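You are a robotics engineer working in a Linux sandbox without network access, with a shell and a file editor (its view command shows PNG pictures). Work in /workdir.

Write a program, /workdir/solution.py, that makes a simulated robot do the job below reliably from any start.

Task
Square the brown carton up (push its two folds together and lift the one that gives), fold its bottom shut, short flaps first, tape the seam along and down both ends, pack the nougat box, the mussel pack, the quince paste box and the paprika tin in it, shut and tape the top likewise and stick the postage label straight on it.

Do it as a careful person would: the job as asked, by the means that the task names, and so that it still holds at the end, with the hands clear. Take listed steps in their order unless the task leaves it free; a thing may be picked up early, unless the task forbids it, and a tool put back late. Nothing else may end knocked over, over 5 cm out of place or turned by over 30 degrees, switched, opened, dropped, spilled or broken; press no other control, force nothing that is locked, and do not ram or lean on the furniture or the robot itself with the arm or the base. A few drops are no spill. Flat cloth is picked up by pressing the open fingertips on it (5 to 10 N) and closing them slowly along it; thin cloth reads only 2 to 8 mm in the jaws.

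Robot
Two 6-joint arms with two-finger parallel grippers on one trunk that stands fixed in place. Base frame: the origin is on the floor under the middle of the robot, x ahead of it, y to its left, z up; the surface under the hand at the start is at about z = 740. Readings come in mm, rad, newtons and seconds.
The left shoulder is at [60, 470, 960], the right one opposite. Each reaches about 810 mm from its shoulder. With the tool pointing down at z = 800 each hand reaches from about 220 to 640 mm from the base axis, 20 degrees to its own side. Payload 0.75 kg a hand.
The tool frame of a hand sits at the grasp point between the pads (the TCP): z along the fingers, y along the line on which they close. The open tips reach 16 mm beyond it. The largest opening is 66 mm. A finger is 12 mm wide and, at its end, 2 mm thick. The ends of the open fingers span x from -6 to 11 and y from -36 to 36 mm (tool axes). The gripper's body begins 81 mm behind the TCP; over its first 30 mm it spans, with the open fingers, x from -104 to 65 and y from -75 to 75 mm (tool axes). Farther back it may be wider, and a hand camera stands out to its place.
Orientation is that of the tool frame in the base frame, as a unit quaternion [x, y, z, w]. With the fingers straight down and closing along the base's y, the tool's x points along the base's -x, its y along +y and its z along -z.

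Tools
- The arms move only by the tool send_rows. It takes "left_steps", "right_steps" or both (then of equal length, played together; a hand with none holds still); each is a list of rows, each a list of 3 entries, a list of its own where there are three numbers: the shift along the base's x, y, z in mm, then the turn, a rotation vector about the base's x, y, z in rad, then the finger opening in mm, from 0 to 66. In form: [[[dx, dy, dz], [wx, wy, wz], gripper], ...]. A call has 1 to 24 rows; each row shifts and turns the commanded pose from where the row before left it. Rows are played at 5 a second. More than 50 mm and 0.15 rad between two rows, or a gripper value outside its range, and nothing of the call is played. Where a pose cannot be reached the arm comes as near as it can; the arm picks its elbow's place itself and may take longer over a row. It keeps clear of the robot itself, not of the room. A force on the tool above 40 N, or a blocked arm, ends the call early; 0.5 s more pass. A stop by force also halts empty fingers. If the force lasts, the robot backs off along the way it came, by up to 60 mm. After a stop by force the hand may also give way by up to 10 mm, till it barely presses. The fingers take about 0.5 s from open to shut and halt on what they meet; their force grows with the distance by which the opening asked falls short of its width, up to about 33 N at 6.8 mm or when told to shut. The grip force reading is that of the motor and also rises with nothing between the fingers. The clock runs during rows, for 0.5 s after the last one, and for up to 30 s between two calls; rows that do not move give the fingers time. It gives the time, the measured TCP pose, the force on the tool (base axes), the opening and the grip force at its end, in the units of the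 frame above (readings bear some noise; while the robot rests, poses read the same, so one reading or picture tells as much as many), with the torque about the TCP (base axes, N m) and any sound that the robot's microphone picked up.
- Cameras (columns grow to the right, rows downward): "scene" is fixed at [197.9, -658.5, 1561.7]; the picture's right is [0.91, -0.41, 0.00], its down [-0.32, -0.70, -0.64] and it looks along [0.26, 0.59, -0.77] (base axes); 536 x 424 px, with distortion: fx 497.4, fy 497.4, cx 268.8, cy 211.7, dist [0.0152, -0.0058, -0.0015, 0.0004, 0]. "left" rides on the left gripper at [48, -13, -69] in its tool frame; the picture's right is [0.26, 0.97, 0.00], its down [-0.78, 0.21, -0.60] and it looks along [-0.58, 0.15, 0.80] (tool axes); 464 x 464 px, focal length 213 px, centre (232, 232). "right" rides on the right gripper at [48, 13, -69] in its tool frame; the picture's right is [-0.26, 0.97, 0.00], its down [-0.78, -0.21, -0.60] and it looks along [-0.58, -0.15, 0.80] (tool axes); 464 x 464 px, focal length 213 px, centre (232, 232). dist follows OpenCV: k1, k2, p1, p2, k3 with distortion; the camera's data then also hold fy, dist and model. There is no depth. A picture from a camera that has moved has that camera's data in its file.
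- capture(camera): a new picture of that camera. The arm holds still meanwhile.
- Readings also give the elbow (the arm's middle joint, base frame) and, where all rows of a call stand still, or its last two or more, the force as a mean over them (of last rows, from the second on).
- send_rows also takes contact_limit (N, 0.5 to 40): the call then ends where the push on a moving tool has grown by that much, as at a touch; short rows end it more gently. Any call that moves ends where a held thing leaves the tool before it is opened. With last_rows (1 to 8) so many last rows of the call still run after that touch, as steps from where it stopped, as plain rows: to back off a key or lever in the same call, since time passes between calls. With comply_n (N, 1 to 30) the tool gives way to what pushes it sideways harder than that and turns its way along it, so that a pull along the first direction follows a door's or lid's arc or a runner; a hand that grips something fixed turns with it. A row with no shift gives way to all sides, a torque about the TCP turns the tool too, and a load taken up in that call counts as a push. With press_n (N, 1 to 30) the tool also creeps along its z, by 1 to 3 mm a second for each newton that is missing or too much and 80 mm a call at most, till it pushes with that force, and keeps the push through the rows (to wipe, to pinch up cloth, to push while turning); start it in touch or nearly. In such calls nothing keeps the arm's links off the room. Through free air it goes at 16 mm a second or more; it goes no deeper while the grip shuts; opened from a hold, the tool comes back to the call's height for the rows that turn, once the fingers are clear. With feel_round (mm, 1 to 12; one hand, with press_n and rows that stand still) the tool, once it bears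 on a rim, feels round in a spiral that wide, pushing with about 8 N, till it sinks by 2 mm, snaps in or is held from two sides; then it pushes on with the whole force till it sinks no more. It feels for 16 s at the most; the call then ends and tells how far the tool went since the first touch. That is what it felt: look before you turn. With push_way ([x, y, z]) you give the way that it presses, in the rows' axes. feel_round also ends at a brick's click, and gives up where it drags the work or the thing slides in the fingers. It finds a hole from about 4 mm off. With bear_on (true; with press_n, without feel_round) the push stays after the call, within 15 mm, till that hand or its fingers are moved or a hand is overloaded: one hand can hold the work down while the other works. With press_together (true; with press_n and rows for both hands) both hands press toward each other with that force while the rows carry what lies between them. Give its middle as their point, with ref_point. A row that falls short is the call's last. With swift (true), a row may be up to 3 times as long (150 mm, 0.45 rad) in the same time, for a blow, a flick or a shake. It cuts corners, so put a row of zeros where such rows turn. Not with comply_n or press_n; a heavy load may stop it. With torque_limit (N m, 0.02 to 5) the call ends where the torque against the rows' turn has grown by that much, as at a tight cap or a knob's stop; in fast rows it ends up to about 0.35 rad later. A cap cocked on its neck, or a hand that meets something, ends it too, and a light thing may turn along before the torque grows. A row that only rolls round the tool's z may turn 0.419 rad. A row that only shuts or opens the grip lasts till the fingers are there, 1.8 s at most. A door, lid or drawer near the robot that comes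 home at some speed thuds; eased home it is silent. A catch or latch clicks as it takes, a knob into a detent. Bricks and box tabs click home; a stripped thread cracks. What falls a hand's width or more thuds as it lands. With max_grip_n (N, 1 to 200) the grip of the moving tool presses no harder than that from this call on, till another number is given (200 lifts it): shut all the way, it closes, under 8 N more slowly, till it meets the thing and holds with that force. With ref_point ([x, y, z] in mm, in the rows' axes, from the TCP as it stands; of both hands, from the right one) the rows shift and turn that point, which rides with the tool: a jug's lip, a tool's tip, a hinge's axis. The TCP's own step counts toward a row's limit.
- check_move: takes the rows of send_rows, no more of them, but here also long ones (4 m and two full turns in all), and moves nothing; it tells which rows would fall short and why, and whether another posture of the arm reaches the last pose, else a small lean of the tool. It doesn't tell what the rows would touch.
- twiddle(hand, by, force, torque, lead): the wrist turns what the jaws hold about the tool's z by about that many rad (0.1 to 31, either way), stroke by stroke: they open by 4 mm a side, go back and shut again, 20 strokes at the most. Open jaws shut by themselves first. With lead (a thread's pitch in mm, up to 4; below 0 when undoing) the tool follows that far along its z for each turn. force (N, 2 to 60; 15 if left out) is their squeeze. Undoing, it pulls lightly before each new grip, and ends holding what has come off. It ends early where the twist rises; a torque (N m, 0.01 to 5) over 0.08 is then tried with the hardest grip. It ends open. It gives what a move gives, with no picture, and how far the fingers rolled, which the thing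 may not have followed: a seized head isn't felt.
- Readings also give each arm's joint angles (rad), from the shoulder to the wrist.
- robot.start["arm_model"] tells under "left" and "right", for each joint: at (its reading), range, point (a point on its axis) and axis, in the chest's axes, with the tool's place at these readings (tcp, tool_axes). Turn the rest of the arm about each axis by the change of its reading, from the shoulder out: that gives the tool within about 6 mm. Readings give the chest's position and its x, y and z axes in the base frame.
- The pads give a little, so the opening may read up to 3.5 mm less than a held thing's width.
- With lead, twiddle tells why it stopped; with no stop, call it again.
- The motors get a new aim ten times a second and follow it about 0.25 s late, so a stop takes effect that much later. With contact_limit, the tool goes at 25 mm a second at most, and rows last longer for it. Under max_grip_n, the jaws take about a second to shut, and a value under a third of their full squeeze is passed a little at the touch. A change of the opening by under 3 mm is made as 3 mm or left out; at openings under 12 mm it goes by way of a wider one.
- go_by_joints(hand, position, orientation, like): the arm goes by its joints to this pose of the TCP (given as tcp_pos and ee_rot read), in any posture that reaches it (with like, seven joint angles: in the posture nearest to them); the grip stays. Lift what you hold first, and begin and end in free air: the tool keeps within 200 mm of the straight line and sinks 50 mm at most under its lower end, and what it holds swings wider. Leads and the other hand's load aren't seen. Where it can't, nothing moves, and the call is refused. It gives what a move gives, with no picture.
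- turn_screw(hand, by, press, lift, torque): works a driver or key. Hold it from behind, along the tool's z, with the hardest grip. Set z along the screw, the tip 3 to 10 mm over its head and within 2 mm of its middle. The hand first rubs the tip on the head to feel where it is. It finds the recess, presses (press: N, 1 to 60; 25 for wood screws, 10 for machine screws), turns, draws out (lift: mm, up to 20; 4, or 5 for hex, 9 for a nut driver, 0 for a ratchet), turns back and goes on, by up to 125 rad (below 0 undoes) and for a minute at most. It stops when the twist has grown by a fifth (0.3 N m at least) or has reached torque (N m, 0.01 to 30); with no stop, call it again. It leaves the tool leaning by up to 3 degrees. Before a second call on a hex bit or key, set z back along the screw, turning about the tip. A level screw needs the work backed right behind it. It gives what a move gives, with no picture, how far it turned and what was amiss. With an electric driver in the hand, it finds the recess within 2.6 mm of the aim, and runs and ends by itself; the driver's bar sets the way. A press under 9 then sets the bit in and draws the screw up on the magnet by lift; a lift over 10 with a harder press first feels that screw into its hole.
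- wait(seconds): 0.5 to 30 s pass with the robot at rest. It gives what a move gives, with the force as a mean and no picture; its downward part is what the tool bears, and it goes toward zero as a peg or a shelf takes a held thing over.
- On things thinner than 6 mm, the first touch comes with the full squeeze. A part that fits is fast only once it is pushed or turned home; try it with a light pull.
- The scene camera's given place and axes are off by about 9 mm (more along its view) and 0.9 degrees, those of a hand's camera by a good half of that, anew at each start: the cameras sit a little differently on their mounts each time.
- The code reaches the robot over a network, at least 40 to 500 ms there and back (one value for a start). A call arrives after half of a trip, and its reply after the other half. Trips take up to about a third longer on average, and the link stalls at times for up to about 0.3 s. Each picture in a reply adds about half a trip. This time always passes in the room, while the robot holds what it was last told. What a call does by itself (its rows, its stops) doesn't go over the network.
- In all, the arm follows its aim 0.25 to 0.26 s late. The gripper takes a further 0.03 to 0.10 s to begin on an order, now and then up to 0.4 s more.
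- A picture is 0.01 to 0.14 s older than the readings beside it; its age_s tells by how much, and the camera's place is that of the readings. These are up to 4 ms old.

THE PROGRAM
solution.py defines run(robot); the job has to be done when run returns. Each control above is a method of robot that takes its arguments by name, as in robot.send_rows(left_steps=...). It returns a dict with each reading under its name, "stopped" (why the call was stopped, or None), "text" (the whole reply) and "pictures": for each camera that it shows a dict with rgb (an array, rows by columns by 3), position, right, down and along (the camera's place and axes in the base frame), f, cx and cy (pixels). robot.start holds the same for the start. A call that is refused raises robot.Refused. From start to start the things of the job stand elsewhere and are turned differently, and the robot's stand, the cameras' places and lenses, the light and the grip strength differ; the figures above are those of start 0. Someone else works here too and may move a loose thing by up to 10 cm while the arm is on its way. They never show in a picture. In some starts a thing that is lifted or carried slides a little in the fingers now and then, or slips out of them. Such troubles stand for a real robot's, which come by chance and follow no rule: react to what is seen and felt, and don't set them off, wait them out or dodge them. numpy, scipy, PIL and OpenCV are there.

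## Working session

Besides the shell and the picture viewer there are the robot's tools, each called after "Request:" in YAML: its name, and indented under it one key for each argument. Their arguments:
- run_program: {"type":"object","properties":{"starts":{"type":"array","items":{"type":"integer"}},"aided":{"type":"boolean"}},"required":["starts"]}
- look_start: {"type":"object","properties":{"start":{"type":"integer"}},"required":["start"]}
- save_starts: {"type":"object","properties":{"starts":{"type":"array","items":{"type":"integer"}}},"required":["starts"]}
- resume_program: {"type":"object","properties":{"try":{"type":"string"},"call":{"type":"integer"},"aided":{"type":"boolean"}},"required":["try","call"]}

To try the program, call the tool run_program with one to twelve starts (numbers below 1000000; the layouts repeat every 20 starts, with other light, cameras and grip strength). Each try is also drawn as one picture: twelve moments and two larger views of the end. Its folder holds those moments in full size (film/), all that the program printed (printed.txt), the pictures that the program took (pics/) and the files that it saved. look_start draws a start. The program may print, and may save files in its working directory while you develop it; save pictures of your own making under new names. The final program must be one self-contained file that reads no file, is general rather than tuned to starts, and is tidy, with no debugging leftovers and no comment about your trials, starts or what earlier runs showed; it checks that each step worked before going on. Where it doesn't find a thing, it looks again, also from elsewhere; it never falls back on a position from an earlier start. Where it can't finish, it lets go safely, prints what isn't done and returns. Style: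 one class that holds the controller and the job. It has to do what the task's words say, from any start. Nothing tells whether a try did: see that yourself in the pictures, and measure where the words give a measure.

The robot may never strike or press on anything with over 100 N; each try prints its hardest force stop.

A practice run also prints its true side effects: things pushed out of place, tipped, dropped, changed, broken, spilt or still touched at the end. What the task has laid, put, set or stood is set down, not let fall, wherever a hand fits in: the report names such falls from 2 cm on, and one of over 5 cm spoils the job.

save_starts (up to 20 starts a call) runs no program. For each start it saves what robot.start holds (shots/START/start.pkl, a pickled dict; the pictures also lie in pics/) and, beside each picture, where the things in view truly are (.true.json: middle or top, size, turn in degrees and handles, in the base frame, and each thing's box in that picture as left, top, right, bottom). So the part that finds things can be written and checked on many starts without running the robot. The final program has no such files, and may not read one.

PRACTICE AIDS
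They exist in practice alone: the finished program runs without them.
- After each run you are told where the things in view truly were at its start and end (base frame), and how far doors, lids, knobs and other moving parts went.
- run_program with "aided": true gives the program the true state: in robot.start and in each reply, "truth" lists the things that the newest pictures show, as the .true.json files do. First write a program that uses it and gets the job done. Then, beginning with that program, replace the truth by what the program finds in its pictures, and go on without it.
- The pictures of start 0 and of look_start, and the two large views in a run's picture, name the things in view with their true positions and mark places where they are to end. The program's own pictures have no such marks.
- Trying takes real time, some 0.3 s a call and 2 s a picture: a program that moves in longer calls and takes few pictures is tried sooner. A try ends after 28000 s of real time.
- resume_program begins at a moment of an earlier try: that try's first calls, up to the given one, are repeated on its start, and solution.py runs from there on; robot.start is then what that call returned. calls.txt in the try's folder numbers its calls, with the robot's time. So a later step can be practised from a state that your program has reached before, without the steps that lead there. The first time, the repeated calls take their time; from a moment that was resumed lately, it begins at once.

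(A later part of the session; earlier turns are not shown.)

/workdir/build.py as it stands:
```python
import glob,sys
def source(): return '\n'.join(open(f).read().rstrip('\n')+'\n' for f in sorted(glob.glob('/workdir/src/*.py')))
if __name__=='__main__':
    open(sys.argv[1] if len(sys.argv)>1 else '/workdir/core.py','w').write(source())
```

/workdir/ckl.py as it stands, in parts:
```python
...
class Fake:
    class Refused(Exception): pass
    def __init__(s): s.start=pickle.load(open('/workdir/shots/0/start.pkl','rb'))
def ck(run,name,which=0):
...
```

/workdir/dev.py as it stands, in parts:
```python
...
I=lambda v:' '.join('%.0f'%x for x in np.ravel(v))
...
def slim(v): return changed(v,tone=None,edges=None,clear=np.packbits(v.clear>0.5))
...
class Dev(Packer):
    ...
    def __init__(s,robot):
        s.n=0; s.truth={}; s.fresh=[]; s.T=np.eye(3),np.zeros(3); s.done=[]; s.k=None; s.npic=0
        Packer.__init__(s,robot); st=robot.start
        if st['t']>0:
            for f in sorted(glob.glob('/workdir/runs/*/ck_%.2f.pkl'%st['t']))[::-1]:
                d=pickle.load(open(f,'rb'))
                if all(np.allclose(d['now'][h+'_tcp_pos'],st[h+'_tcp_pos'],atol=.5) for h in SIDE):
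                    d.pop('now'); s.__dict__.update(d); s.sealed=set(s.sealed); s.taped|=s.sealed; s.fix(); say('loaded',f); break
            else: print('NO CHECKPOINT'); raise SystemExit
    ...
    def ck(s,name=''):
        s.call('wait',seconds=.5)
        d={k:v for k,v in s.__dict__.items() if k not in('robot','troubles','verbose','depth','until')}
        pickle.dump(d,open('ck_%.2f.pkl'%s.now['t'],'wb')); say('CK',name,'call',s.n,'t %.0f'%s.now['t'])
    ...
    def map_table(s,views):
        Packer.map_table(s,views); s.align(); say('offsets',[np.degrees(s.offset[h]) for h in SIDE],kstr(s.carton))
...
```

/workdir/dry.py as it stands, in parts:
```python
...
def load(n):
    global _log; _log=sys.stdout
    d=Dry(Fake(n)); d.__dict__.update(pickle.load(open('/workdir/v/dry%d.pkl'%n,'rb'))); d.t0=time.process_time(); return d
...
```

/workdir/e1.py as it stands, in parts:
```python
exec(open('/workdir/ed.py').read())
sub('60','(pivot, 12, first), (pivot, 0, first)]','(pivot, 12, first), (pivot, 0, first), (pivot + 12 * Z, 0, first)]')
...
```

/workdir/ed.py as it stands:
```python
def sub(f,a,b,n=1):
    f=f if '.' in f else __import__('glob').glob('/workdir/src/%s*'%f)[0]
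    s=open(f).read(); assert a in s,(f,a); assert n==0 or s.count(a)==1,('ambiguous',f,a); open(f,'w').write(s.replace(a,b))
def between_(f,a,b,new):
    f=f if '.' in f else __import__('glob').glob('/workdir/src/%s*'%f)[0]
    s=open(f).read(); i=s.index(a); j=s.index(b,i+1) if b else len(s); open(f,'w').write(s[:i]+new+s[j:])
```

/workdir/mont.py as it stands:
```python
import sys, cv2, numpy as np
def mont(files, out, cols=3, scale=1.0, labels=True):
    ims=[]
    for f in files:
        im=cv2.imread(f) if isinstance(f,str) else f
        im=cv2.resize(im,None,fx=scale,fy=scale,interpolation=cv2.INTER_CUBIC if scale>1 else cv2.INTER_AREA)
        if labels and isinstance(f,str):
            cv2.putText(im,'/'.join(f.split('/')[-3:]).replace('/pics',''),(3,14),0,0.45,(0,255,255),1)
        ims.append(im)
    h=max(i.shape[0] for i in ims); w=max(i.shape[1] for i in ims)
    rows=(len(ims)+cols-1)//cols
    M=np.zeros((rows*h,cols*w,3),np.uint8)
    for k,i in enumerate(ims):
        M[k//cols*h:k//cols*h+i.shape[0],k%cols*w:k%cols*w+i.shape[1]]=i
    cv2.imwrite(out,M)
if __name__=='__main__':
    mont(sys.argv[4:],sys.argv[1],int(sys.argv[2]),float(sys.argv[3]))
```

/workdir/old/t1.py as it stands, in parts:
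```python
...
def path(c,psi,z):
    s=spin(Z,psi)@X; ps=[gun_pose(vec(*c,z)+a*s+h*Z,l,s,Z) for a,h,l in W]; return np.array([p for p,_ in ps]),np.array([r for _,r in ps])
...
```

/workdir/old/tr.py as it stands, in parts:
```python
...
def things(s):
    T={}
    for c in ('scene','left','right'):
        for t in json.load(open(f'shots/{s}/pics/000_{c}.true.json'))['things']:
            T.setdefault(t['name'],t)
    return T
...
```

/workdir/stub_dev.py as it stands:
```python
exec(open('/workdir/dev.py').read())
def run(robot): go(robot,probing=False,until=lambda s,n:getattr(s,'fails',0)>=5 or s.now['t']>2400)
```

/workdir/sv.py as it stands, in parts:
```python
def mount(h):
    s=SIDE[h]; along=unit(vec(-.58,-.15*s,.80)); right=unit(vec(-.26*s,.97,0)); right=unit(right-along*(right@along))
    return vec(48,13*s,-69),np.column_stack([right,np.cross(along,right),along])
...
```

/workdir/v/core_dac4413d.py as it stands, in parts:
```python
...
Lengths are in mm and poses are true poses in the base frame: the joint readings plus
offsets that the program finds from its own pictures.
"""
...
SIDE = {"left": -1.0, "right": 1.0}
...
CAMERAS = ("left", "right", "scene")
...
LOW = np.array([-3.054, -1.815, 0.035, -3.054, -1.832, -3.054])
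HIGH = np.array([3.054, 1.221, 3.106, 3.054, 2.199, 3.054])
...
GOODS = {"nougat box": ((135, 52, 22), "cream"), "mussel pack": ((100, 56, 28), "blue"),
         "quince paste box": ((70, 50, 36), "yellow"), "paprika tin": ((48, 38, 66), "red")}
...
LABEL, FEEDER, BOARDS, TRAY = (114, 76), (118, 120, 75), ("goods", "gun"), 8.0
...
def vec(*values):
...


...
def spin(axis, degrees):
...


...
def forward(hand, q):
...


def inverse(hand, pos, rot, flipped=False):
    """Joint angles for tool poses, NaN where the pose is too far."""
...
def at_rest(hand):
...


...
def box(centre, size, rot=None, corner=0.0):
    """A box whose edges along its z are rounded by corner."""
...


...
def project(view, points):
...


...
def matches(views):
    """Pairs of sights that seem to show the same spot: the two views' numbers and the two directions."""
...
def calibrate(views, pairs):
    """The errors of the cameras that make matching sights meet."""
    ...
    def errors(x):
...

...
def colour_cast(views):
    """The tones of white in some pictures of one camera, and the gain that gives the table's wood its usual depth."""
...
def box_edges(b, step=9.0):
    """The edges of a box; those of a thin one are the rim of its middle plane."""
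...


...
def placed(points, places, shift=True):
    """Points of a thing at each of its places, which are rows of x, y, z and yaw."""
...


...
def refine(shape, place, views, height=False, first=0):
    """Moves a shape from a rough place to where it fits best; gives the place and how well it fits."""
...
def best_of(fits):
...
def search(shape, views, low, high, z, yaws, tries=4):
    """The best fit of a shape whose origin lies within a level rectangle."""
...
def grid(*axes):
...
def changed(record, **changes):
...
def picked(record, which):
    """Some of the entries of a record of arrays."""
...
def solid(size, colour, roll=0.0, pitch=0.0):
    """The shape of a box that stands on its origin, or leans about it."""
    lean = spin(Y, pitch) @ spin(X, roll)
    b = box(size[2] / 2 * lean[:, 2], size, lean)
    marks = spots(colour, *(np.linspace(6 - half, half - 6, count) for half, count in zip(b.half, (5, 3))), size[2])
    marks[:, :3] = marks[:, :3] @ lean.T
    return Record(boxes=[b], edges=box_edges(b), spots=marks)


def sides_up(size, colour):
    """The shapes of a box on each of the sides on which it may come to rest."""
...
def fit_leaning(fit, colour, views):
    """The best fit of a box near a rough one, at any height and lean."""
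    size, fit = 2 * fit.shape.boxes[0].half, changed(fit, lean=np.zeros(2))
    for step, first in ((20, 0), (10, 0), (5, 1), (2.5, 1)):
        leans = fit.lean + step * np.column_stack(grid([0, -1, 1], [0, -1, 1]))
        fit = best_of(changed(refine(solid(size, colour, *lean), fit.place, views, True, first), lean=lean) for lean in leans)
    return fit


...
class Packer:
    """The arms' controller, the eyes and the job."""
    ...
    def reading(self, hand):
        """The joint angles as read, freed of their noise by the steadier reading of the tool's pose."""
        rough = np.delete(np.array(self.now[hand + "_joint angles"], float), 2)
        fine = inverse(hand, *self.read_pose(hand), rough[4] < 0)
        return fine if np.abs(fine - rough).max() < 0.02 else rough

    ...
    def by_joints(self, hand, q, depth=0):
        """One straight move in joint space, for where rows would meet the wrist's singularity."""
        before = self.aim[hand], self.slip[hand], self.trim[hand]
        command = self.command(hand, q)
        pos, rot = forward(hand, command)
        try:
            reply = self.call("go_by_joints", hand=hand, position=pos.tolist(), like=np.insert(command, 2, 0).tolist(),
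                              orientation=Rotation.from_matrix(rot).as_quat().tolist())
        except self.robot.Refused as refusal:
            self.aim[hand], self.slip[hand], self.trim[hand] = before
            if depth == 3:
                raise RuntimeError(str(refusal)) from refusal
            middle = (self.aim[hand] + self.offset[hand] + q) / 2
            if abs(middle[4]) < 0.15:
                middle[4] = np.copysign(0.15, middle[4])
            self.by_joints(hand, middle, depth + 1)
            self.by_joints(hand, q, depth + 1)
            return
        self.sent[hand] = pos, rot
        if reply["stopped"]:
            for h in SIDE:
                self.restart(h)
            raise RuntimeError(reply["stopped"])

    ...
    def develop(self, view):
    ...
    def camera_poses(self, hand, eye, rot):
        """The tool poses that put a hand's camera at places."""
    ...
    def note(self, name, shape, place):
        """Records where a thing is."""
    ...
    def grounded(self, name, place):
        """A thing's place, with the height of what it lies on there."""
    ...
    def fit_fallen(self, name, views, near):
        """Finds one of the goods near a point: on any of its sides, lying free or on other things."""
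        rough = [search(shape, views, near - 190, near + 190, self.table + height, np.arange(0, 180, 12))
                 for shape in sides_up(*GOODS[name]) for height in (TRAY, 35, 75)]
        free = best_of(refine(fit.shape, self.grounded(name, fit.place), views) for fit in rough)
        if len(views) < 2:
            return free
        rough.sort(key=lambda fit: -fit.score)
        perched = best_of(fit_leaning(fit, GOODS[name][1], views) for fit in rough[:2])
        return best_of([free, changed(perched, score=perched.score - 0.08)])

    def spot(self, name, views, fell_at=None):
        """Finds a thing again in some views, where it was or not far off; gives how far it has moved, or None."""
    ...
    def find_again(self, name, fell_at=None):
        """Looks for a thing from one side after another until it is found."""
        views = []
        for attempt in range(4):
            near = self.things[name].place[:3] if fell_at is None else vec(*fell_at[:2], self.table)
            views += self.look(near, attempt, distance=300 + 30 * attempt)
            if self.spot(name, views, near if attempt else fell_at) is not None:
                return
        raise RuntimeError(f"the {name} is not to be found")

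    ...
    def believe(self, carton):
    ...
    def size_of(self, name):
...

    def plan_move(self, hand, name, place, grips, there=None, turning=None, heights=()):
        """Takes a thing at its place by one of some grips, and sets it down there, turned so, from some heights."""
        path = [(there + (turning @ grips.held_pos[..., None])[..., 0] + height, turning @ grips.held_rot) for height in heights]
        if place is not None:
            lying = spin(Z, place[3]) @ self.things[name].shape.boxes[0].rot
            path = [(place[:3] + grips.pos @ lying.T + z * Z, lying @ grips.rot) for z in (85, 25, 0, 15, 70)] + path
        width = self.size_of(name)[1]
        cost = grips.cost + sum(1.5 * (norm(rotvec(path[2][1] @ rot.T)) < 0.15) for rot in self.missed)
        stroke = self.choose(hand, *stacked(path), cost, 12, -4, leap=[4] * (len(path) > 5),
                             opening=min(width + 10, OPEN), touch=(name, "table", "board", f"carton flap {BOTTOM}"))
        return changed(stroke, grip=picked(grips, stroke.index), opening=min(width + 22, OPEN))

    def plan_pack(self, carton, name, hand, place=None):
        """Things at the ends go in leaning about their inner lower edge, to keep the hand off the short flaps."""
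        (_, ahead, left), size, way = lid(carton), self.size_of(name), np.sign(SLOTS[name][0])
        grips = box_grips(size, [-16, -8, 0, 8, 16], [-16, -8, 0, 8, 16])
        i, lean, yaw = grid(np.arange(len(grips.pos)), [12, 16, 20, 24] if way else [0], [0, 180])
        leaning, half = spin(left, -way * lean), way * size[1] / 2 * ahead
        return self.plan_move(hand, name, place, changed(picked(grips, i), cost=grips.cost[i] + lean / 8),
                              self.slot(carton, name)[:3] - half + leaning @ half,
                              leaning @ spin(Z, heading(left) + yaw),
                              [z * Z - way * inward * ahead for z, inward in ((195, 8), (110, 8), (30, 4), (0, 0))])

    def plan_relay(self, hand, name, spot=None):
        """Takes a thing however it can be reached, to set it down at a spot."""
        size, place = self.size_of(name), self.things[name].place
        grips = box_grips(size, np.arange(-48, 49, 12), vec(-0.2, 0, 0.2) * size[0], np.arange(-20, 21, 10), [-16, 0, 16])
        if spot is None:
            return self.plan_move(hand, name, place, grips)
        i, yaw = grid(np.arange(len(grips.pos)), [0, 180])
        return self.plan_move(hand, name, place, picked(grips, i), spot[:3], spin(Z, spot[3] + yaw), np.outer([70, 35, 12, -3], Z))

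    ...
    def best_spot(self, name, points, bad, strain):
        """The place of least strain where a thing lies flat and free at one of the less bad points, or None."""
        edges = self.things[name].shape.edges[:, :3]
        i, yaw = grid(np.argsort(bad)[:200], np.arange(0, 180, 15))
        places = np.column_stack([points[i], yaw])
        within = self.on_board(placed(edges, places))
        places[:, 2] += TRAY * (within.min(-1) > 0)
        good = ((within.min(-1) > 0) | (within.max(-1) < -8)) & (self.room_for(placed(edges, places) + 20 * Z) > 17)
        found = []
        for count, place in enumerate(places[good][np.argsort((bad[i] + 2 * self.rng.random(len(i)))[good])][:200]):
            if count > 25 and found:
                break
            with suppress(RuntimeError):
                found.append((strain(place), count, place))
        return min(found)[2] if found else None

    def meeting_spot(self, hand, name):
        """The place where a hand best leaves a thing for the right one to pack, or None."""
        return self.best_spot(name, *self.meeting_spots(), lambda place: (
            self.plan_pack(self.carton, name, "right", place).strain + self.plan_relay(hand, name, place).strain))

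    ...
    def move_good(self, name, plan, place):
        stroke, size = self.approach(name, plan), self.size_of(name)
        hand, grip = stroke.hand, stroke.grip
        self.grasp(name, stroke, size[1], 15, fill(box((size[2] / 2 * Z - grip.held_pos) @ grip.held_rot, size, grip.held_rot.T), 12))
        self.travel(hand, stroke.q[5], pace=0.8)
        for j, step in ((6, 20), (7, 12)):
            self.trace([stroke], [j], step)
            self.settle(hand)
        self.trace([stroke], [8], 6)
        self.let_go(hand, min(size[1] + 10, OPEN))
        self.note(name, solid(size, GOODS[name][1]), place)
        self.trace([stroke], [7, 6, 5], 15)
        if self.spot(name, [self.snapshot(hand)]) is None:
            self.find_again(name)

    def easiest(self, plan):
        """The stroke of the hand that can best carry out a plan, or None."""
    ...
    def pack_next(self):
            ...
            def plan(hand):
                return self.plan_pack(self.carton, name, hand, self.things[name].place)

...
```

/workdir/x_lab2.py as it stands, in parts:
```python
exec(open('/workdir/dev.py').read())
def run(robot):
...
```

```bash
cd /workdir && cat > /tmp/e2.py <<'EOF'
exec(open('/workdir/ed.py').read())
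sub('16','    return Record(boxes=[b], edges=box_edges(b), spots=marks)','    return Record(boxes=[b], edges=box_edges(b), spots=marks, lean=vec(roll, pitch))')
sub('17','''    size, fit = 2 * fit.shape.boxes[0].half, changed(fit, lean=np.zeros(2))
    for step, first in ((20, 0), (10, 0), (5, 1), (2.5, 1)):
        leans = fit.lean + step * np.column_stack(grid([0, -1, 1], [0, -1, 1]))
        fit = best_of(changed(refine(solid(size, colour, *lean), fit.place, views, True, first), lean=lean) for lean in leans)
''','''    size = 2 * fit.shape.boxes[0].half
    for step, first in ((20, 0), (10, 0), (5, 1), (2.5, 1)):
        leans = fit.shape.lean + step * np.column_stack(grid([0, -1, 1], [0, -1, 1]))
        fit = best_of(refine(solid(size, colour, *lean), fit.place, views, True, first) for lean in leans)
''')
sub('30','''        """Finds one of the goods near a point: on any of its sides, lying free or on other things."""
        rough = [search(shape, views, near - 190, near + 190, self.table + height, np.arange(0, 180, 12))
                 for shape in sides_up(*GOODS[name]) for height in (TRAY, 35, 75)]
''','''        """Finds one of the goods near a point: on any of its sides, lying free or leaning on other things."""
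        def find(shape, height, turns):
            return search(shape, views, near - 190, near + 190, self.table + height, np.arange(0, turns, 12))

        size, colour = GOODS[name]
        rough = [find(shape, height, 180) for shape in sides_up(size, colour) for height in (TRAY, 35, 75)]
''')
sub('30','''        rough.sort(key=lambda fit: -fit.score)
        perched = best_of(fit_leaning(fit, GOODS[name][1], views) for fit in rough[:2])
''','''        rough += [find(solid(size, colour, 0, pitch), TRAY + size[0] / 2 * np.sin(np.radians(pitch)), 360)
                  for pitch in (45, 75) if size[0] > 80]
        rough.sort(key=lambda fit: -fit.score)
        perched = best_of(fit_leaning(fit, colour, views) for fit in rough[:3])
''')
EOF
python3 /tmp/e2.py
cat > replay.py <<'EOF'
# rebuilds views from the pictures of an unaided run
exec(open('/workdir/dev.py').read())
import json
from PIL import Image
class Fk:
    class Refused(Exception): pass
    start=pickle.load(open('/workdir/shots/0/start.pkl','rb'))
def replay(run):
    global _log; _log=sys.stdout
    p=Packer(Fk); p.now=dict(p.now)
    for h in SIDE: p.mount[h]=p.view(h,Fk.start['pictures'][h]).mount
    def put(h,q):
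        P,R=forward(h,q); p.now[h+'_tcp_pos']=P.tolist(); p.now[h+'_ee_rot']=Rotation.from_matrix(R).as_quat().tolist(); p.now[h+'_joint angles']=np.insert(q,2,0).tolist()
    def view(n,rest=False):
        f,=glob.glob('/workdir/runs/%s/pics/%03d_*.json'%(run,n)); c=f[:-5].split('_')[-1]; pic=json.load(open(f)); pic['rgb']=np.array(Image.open(f[:-4]+'png').convert('RGB'))
        if rest:
            for h in SIDE: put(h,at_rest(h))
        if c in SIDE:
            P,R=p.camera_poses(c,vec(*pic['position']),np.column_stack([pic[a] for a in('right','down','along')])); R=Rotation.from_matrix(R).as_matrix()
            qs=[inverse(c,P,R,fl) for fl in(False,True)]; qs.sort(key=lambda q:-min(np.minimum(q-LOW,HIGH-q).min(),.1)); put(c,qs[0])
        return p.view(c,pic)
    ns=[int(os.path.basename(f)[:3]) for f in sorted(glob.glob('/workdir/runs/%s/pics/*.json'%run))][3:]
    vs=[view(n,True) for n in ns[:21]]
    p.errors=calibrate(vs,matches(vs)); p.offset={h:p.errors[h][:6] for h in SIDE}
    p.white={c:colour_cast([v for v in vs if v.camera==c]) for c in CAMERAS}
    p.map_table([p.develop(v) for v in vs])
    return p,view
EOF
cat > t32.py <<'EOF'
exec(open('/workdir/replay.py').read())
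p,view=replay('148_start264')
print({n:I(t.place) for n,t in p.things.items()})
V={n:view(n) for n in (457,459,460,462,464,465,467,471,472,474,476,477)}
pickle.dump(dict(views={n:slim(v) for n,v in V.items()},d={k:v for k,v in p.__dict__.items() if k not in('robot','troubles')}),open('v/r264.pkl','wb'))
EOF
export OMP_NUM_THREADS=1 OPENBLAS_NUM_THREADS=1; time python3 t32.py; P=runs/148_start264/pics; python3 mont.py v/m.png 4 0.8 $P/457_left.png $P/459_right.png $P/460_scene.png $P/462_left.png $P/464_right.png $P/467_left.png $P/471_right.png $P/474_left.png
```

```text
{'nougat box': '282 218 745 93', 'mussel pack': '367 235 745 89', 'quince paste box': '469 111 745 177', 'paprika tin': '350 109 745 97', 'label': '482 237 820 1', 'gun': '422 -475 774 361'}
real	0m29.500s
user	0m28.761s
sys	0m1.501s
```

View /workdir/v/m.png

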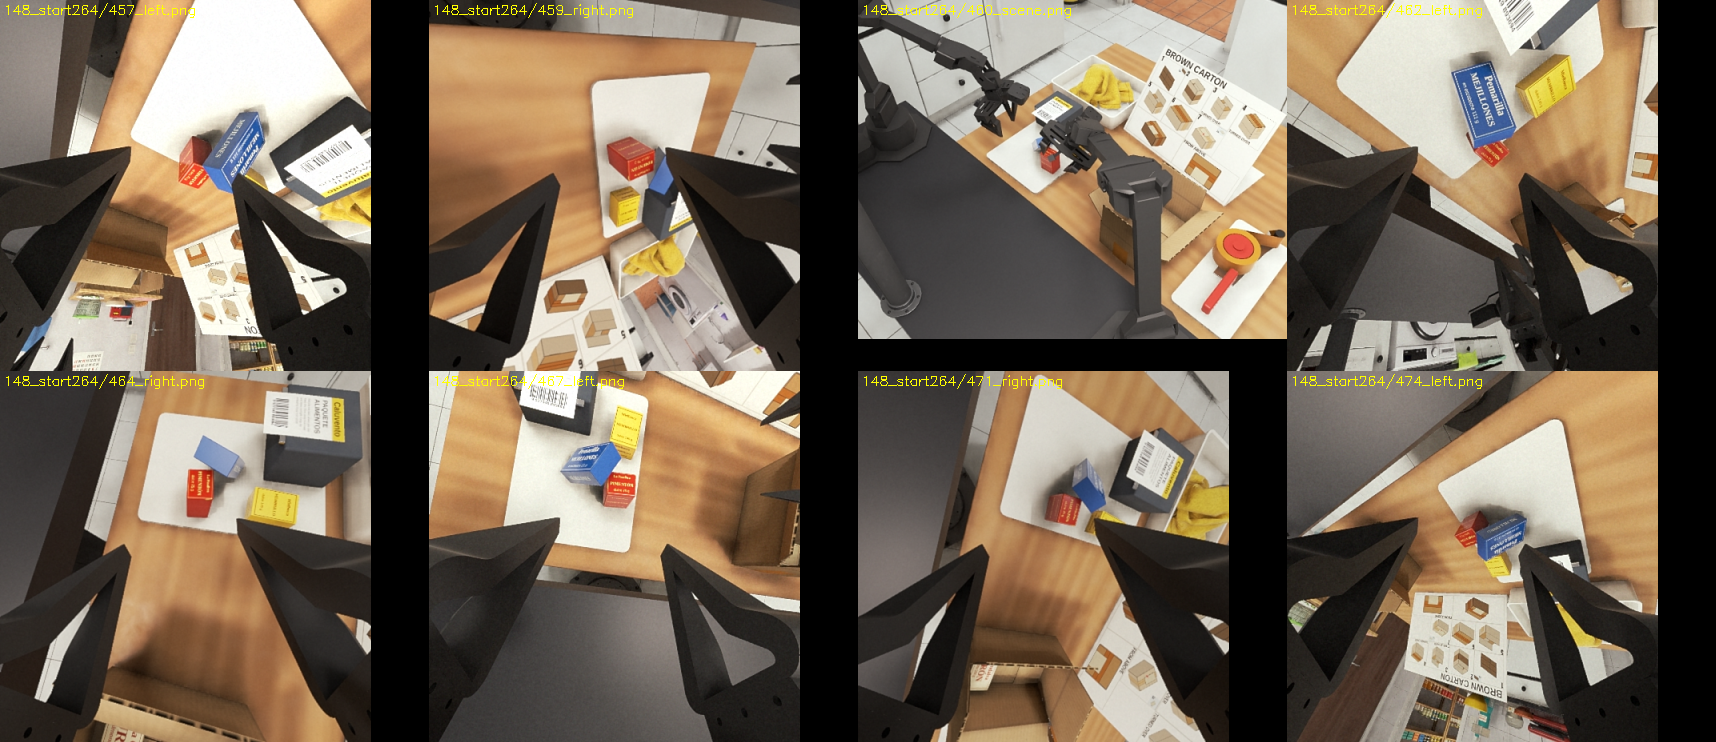

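```bash
cd /workdir && cat > t33.py <<'EOF'
exec(open('/workdir/replay.py').read())
D=pickle.load(open('v/r264.pkl','rb')); p=Packer(Fk); p.__dict__.update(D['d']); V={n:fat(v,p.white) for n,v in D['views'].items()}; ns=list(V); old=p.things['mussel pack']
for k in (3,6,9,12):
    vs=[V[n] for n in ns[:k]]; t0=time.process_time(); f=p.fit_fallen('mussel pack',vs,vec(380,190)); print(k,I(f.place),f.shape.lean,I(2*f.shape.boxes[0].half),'e %.2f c %.2f s %.2f'%(f.edge,f.colour,f.score),'%.0f s'%(time.process_time()-t0))
ims=[]
for n in (457,459,462,464,467,471,474,476):
    v=V[n]; im=cv2.resize(v.rgb,None,fx=2,fy=2); px=project(v,placed(f.shape.edges[:,:3],f.place))*2+.5
    for x,y in px: cv2.circle(im,(int(x),int(y)),1,(0,255,0),-1)
    c=np.clip(px.mean(0).astype(int),150,928-150); ims.append(im[c[1]-150:c[1]+150,c[0]-150:c[0]+150])
Image.fromarray(np.vstack([np.hstack(ims[:4]),np.hstack(ims[4:])])).save('v/m.png'); pickle.dump(f,open('v/f264.pkl','wb'))
EOF
export OMP_NUM_THREADS=1 OPENBLAS_NUM_THREADS=1; time python3 t33.py
```

```text
3 377 155 729 53 [30. 55.] 100 56 28 e 0.44 c 0.43 s 0.62 4 s
6 372 157 782 65 [ 0. 50.] 100 56 28 e 0.60 c 0.44 s 0.79 7 s
9 373 156 782 63 [-2.5 50. ] 100 56 28 e 0.61 c 0.35 s 0.74 10 s
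12 373 157 782 65 [ 0. 50.] 100 56 28 e 0.67 c 0.41 s 0.83 11 s
real	0m33.723s
user	0m33.575s
sys	0m0.180s
```

View /workdir/v/m.png

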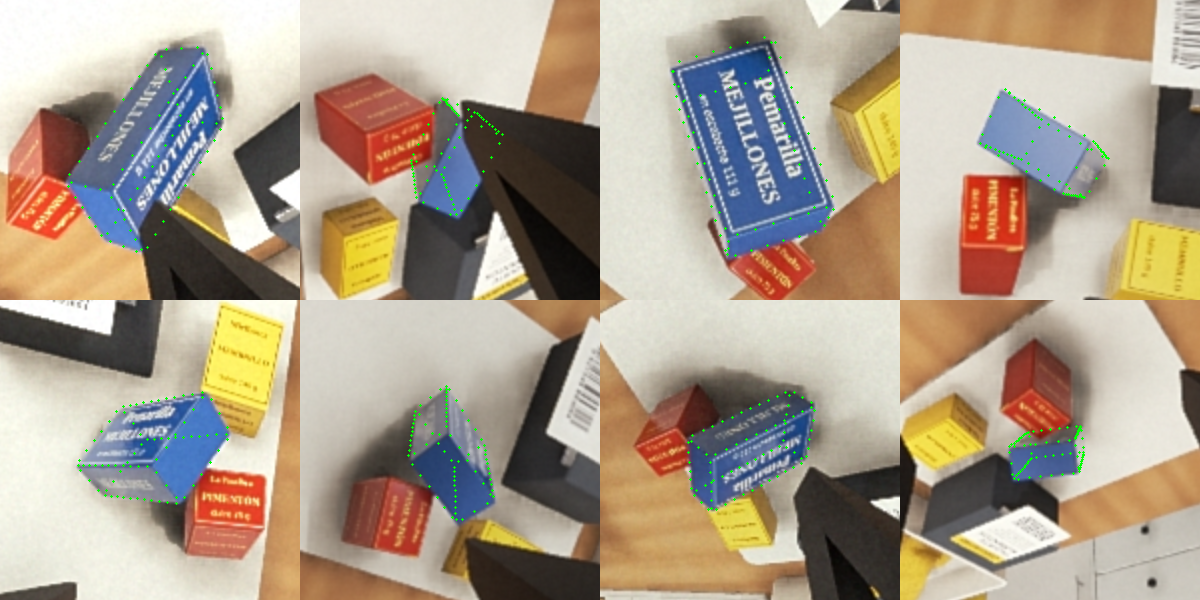

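```bash
cd /workdir && cat > /tmp/e3.py <<'EOF'
exec(open('/workdir/ed.py').read())
sub('30','''        """Looks for a thing from one side after another until it is found."""''','''        """Looks for a thing from one side after another until it is found; one that fell takes at least two looks."""''')
sub('30','''            if self.spot(name, views, near if attempt else fell_at) is not None:''','''            if (attempt or fell_at is None) and self.spot(name, views, near if attempt else None) is not None:''')
sub('30','''        free = best_of(refine(fit.shape, self.grounded(name, fit.place), views) for fit in rough)
        if len(views) < 2:
            return free
''','''        free = best_of(refine(fit.shape, self.grounded(name, fit.place), views) for fit in rough)
''')
sub('30','''        return best_of([free, changed(perched, score=perched.score - 0.08)])''','''        sunk = self.table - placed(perched.shape.edges[:, :3], perched.place)[:, 2].min()
        return best_of([free, changed(perched, score=perched.score - 0.08 - max(sunk, 0) / 50)])''')
sub('70','''    def plan_move(self, hand, name, place, grips, there=None, turning=None, heights=()):
        """Takes a thing at its place by one of some grips, and sets it down there, turned so, from some heights."""''','''    def laid(self, name, place):
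        """A thing as it would lie flat at a place."""
        return Record(shape=solid(self.size_of(name), GOODS[name][1]), place=place)

    def plan_move(self, hand, name, thing, grips, there=None, turning=None, heights=()):
        """Takes a thing as it lies by one of some grips, and sets it down there, turned so, from some heights."""''')
sub('70','''        if place is not None:
            lying = spin(Z, place[3]) @ self.things[name].shape.boxes[0].rot
            path = [(place[:3] + grips.pos''','''        if thing:
            lying = spin(Z, thing.place[3]) @ thing.shape.boxes[0].rot
            path = [(thing.place[:3] + grips.pos''')
sub('70','def plan_pack(self, carton, name, hand, place=None):','def plan_pack(self, carton, name, hand, thing=None):')
sub('70','return self.plan_move(hand, name, place, changed(','return self.plan_move(hand, name, thing, changed(')
sub('70','size, place = self.size_of(name), self.things[name].place','size, thing = self.size_of(name), self.things[name]')
sub('70','return self.plan_move(hand, name, place, grips)','return self.plan_move(hand, name, thing, grips)')
sub('70','return self.plan_move(hand, name, place, picked(grips, i)','return self.plan_move(hand, name, thing, picked(grips, i)')
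sub('70','edges = self.things[name].shape.edges[:, :3]','edges = self.laid(name, None).shape.edges[:, :3]')
sub('70','self.plan_pack(self.carton, name, "right", place).strain + self.plan_relay(hand, name, place).strain))','''self.plan_pack(self.carton, name, "right", self.laid(name, place)).strain + self.plan_relay(hand, name, place).strain))''')
sub('70','self.note(name, solid(size, GOODS[name][1]), place)','self.note(name, **vars(self.laid(name, place)))')
sub('70','self.plan_pack(self.carton, name, hand, self.things[name].place)','self.plan_pack(self.carton, name, hand, self.things[name])')
EOF
python3 /tmp/e3.py; grep -n "plan_pack\|plan_move" src/*.py; cat > t34.py <<'EOF'
exec(open('/workdir/replay.py').read())
_log=sys.stdout
D=pickle.load(open('v/r264.pkl','rb')); p=Packer(Fk); p.__dict__.update(D['d']); f=pickle.load(open('v/f264.pkl','rb'))
k=Record(pos=vec(380,-250,p.table+48.5+3.7),rot=spin(Z,-10)@spin(X,90),angle=90.,flaps=np.array([[90.]*4,[-45,0,-45,0]])); p.believe(k); del p.world['nougat box']; p.inside={'nougat box':box((0,0,0),(1,1,1))}
for h in SIDE:
    q=at_rest(h); P,R=forward(h,q); p.now=dict(p.now); p.now[h+'_tcp_pos']=P.tolist(); p.now[h+'_ee_rot']=Rotation.from_matrix(R).as_quat().tolist(); p.now[h+'_joint angles']=np.insert(q,2,0).tolist()
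n='mussel pack'
for pitch,yaw,at in ((50,65,f.place[:2]),(50,245,(330,220)),(60,155,(330,220)),(90,20,(330,220)),(90,110,(330,220)),(90,200,(330,220)),(90,290,(330,220)),(35,0,(330,220))):
    p.note(n,solid(*GOODS[n],0,pitch),vec(*at,p.table+8+50*np.sin(np.radians(pitch)),yaw)); t0=time.process_time()
    a=p.easiest(lambda h:p.plan_pack(p.carton,n,h,p.things[n])); b=p.easiest(lambda h:p.plan_relay(h,n)); spot=b and p.meeting_spot(b.hand,n)
    s=spot is not None and p.plan_relay(b.hand,n,spot)
    print(pitch,yaw,'pack',a and (a.hand,I(a.strain)),'take',b and (b.hand,I(b.strain)),'spot',spot is not None and I(spot),s and 'strain %.1f tilt take %.0f put %.0f'%(s.strain,*np.degrees(np.arccos(-s.rot[[2,8],2,2]))),'%.0f s'%(time.process_time()-t0))
EOF
export OMP_NUM_THREADS=1 OPENBLAS_NUM_THREADS=1; time python3 t34.py
```

```text
src/70_pack.py:35:    def plan_move(self, hand, name, thing, grips, there=None, turning=None, heights=()):
src/70_pack.py:47:    def plan_pack(self, carton, name, hand, thing=None):
src/70_pack.py:53:        return self.plan_move(hand, name, thing, changed(picked(grips, i), cost=grips.cost[i] + lean / 8),
src/70_pack.py:63:            return self.plan_move(hand, name, thing, grips)
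src/70_pack.py:65:        return self.plan_move(hand, name, thing, picked(grips, i), spot[:3], spin(Z, spot[3] + yaw), np.outer([70, 35, 12, -3], Z))
src/70_pack.py:111:            self.plan_pack(self.carton, name, "right", self.laid(name, place)).strain + self.plan_relay(hand, name, place).strain))
src/70_pack.py:162:                return self.plan_pack(self.carton, name, hand, self.things[name])
src/70_pack.py:181:            strokes = [self.plan_pack(carton, name, "right") for name in list(GOODS)[:2]]
50 65 pack None take ('left', '2') spot 291 -5 737 90 strain 3.3 tilt take 38 put 12 3 s
50 245 pack ('right', '9') take ('left', '1') spot 276 -5 737 75 strain 1.8 tilt take 38 put 12 3 s
60 155 pack None take ('left', '0') spot 276 -5 737 90 strain 3.8 tilt take 48 put 12 3 s
90 20 pack None take ('left', '5') spot 381 -20 737 165 strain 6.0 tilt take 42 put 48 5 s
90 110 pack None take ('left', '1') spot 366 -5 737 75 strain 3.1 tilt take 66 put 24 3 s
90 200 pack None take ('left', '2') spot 381 -20 737 0 strain 3.5 tilt take 54 put 36 5 s
90 290 pack None take ('left', '3') spot 351 -5 737 0 strain 4.1 tilt take 42 put 48 3 s
35 0 pack None take ('left', '1') spot 276 -5 737 105 strain 1.4 tilt take 23 put 12 3 s
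real	0m30.420s
user	0m30.188s
sys	0m0.224s
```

```bash
cd /workdir && cat tp.py | head -30 && python3 tp.py both '148_start26[0135]'
```

```text
"""tp.py near|far|both RUNS: the close looks at the tape"""
import glob,os,sys,json,numpy as np,cv2
from mont import mont
out=[]
for r in sys.argv[2:]:
  for d in sorted(glob.glob('/workdir/runs/'+r)):
    fs=sorted(glob.glob(d+'/pics/*.json'),key=lambda f:int(os.path.basename(f).split('_')[0]))
    J=[json.load(open(f)) for f in fs]; N=[int(os.path.basename(f).split('_')[0]) for f in fs]
    for i in range(3,len(fs)-1):
        if 'right' in fs[i] and 'right' in fs[i+1] and 'scene' in fs[i-1] and N[i+1]-N[i]<12 and all(900<J[k]['position'][2]<1110 for k in (i,i+1)) and 150<J[i]['position'][0]-J[i+1]['position'][0] and J[i]['along'][0]<0:
            for k in {'near':[i+1],'far':[i],'both':[i,i+1]}[sys.argv[1]]:
                im=cv2.imread(fs[k][:-4]+'png')[40:300,80:380].copy()
                cv2.putText(im,'%s %d'%(d.split('/')[-1].replace('start',''),N[k]),(3,14),0,0.5,(0,255,255),1); out.append(im)
print(len(out)); mont(out,'/workdir/v/m.png',6,1)
20
```

View /workdir/v/m.png

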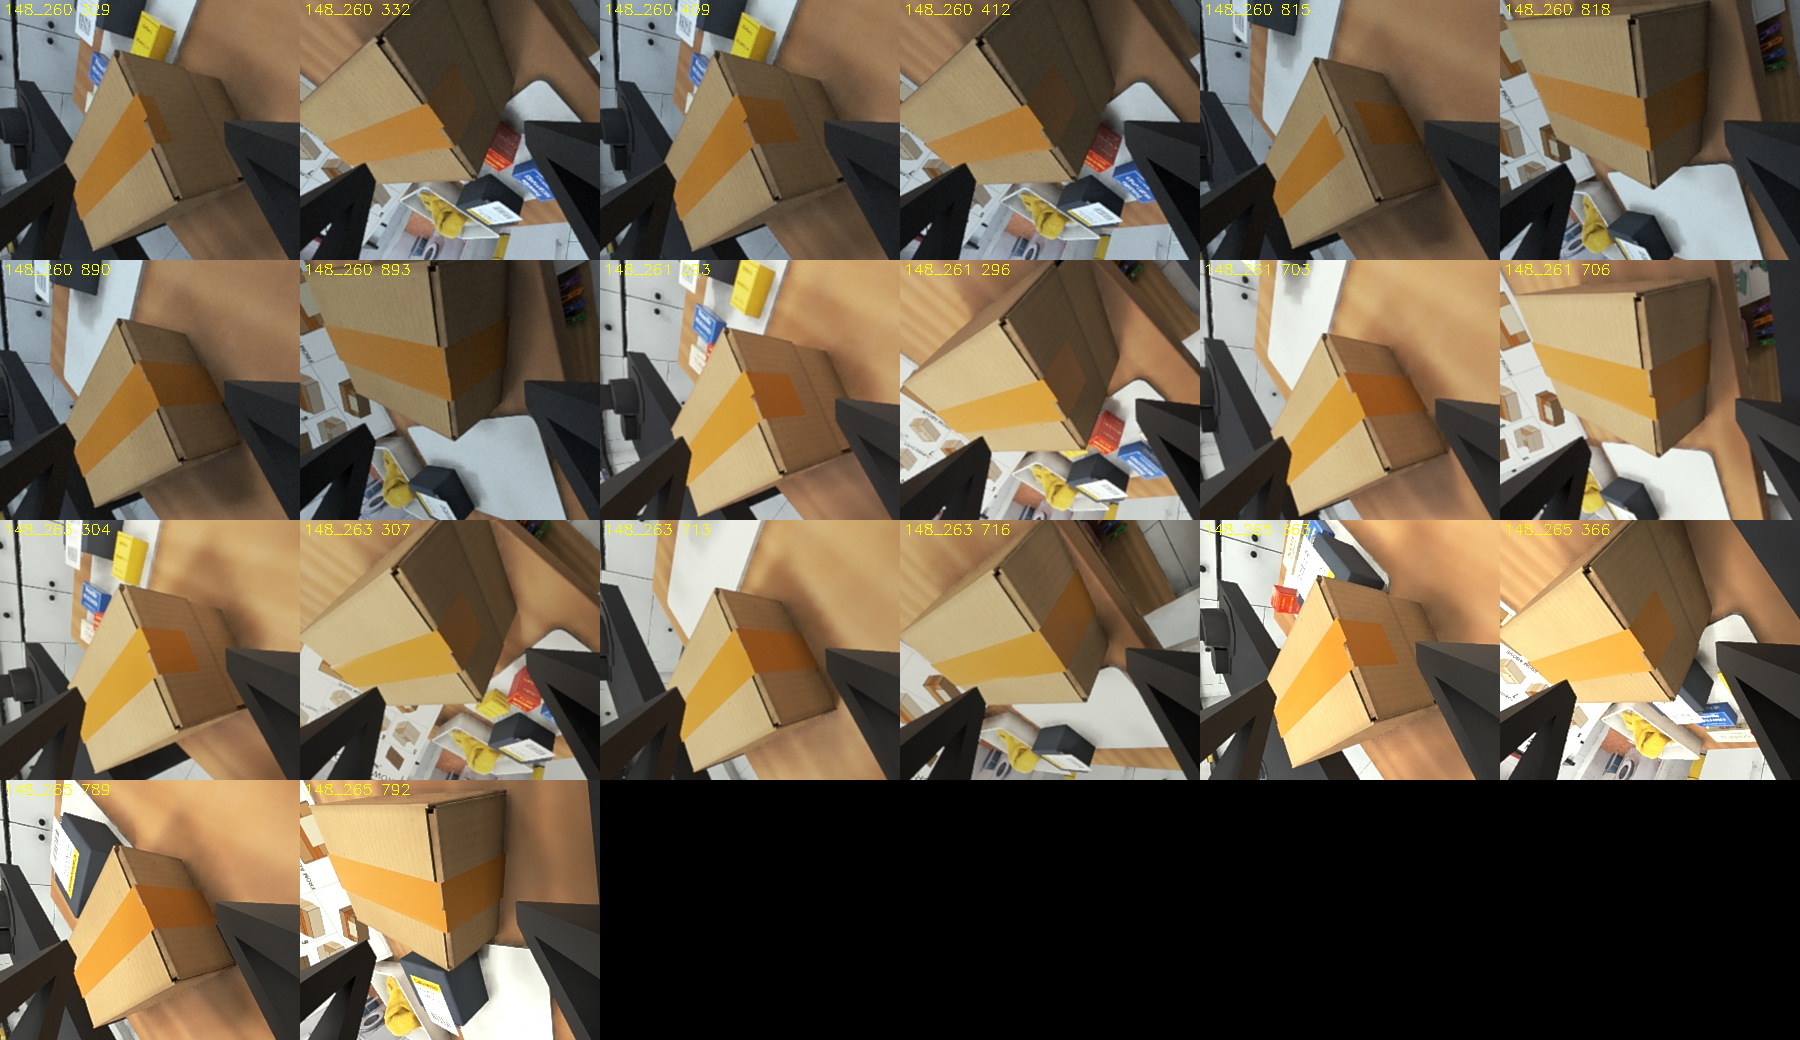

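```bash
cd /workdir && sed -i "s/>=5 or s.now\['t'\]>2400/>=8 or s.now['t']>2800/" stub_dev.py && cp stub_dev.py solution.py && python3 build.py /tmp/chk.py && python3 -m pyflakes /tmp/chk.py 2>&1 | head; cat lg.sh
```

```text
python3.13: No module named pyflakes
#!/bin/bash
# compact log: lg.sh RUN [v]  (v: with motion lines)
R=$(ls -d /workdir/runs/$1* | head -1)
if [ "$2" = v ]; then cat $R/log.txt; else grep -v '^    \[' $R/log.txt; fi | sed -e 's/up [-0-9]* [-0-9]* [-0-9]* //' -e 's/^ *true  *c [-0-9]* [-0-9]* [-0-9]* yaw [-0-9.]* /   T /' | awk '/^   T /{printf " ##%s\n",$0;p=0;next}{if(p)printf "\n";printf "%s",$0;p=1}END{print ""}' | cut -c1-${W:-230}
```

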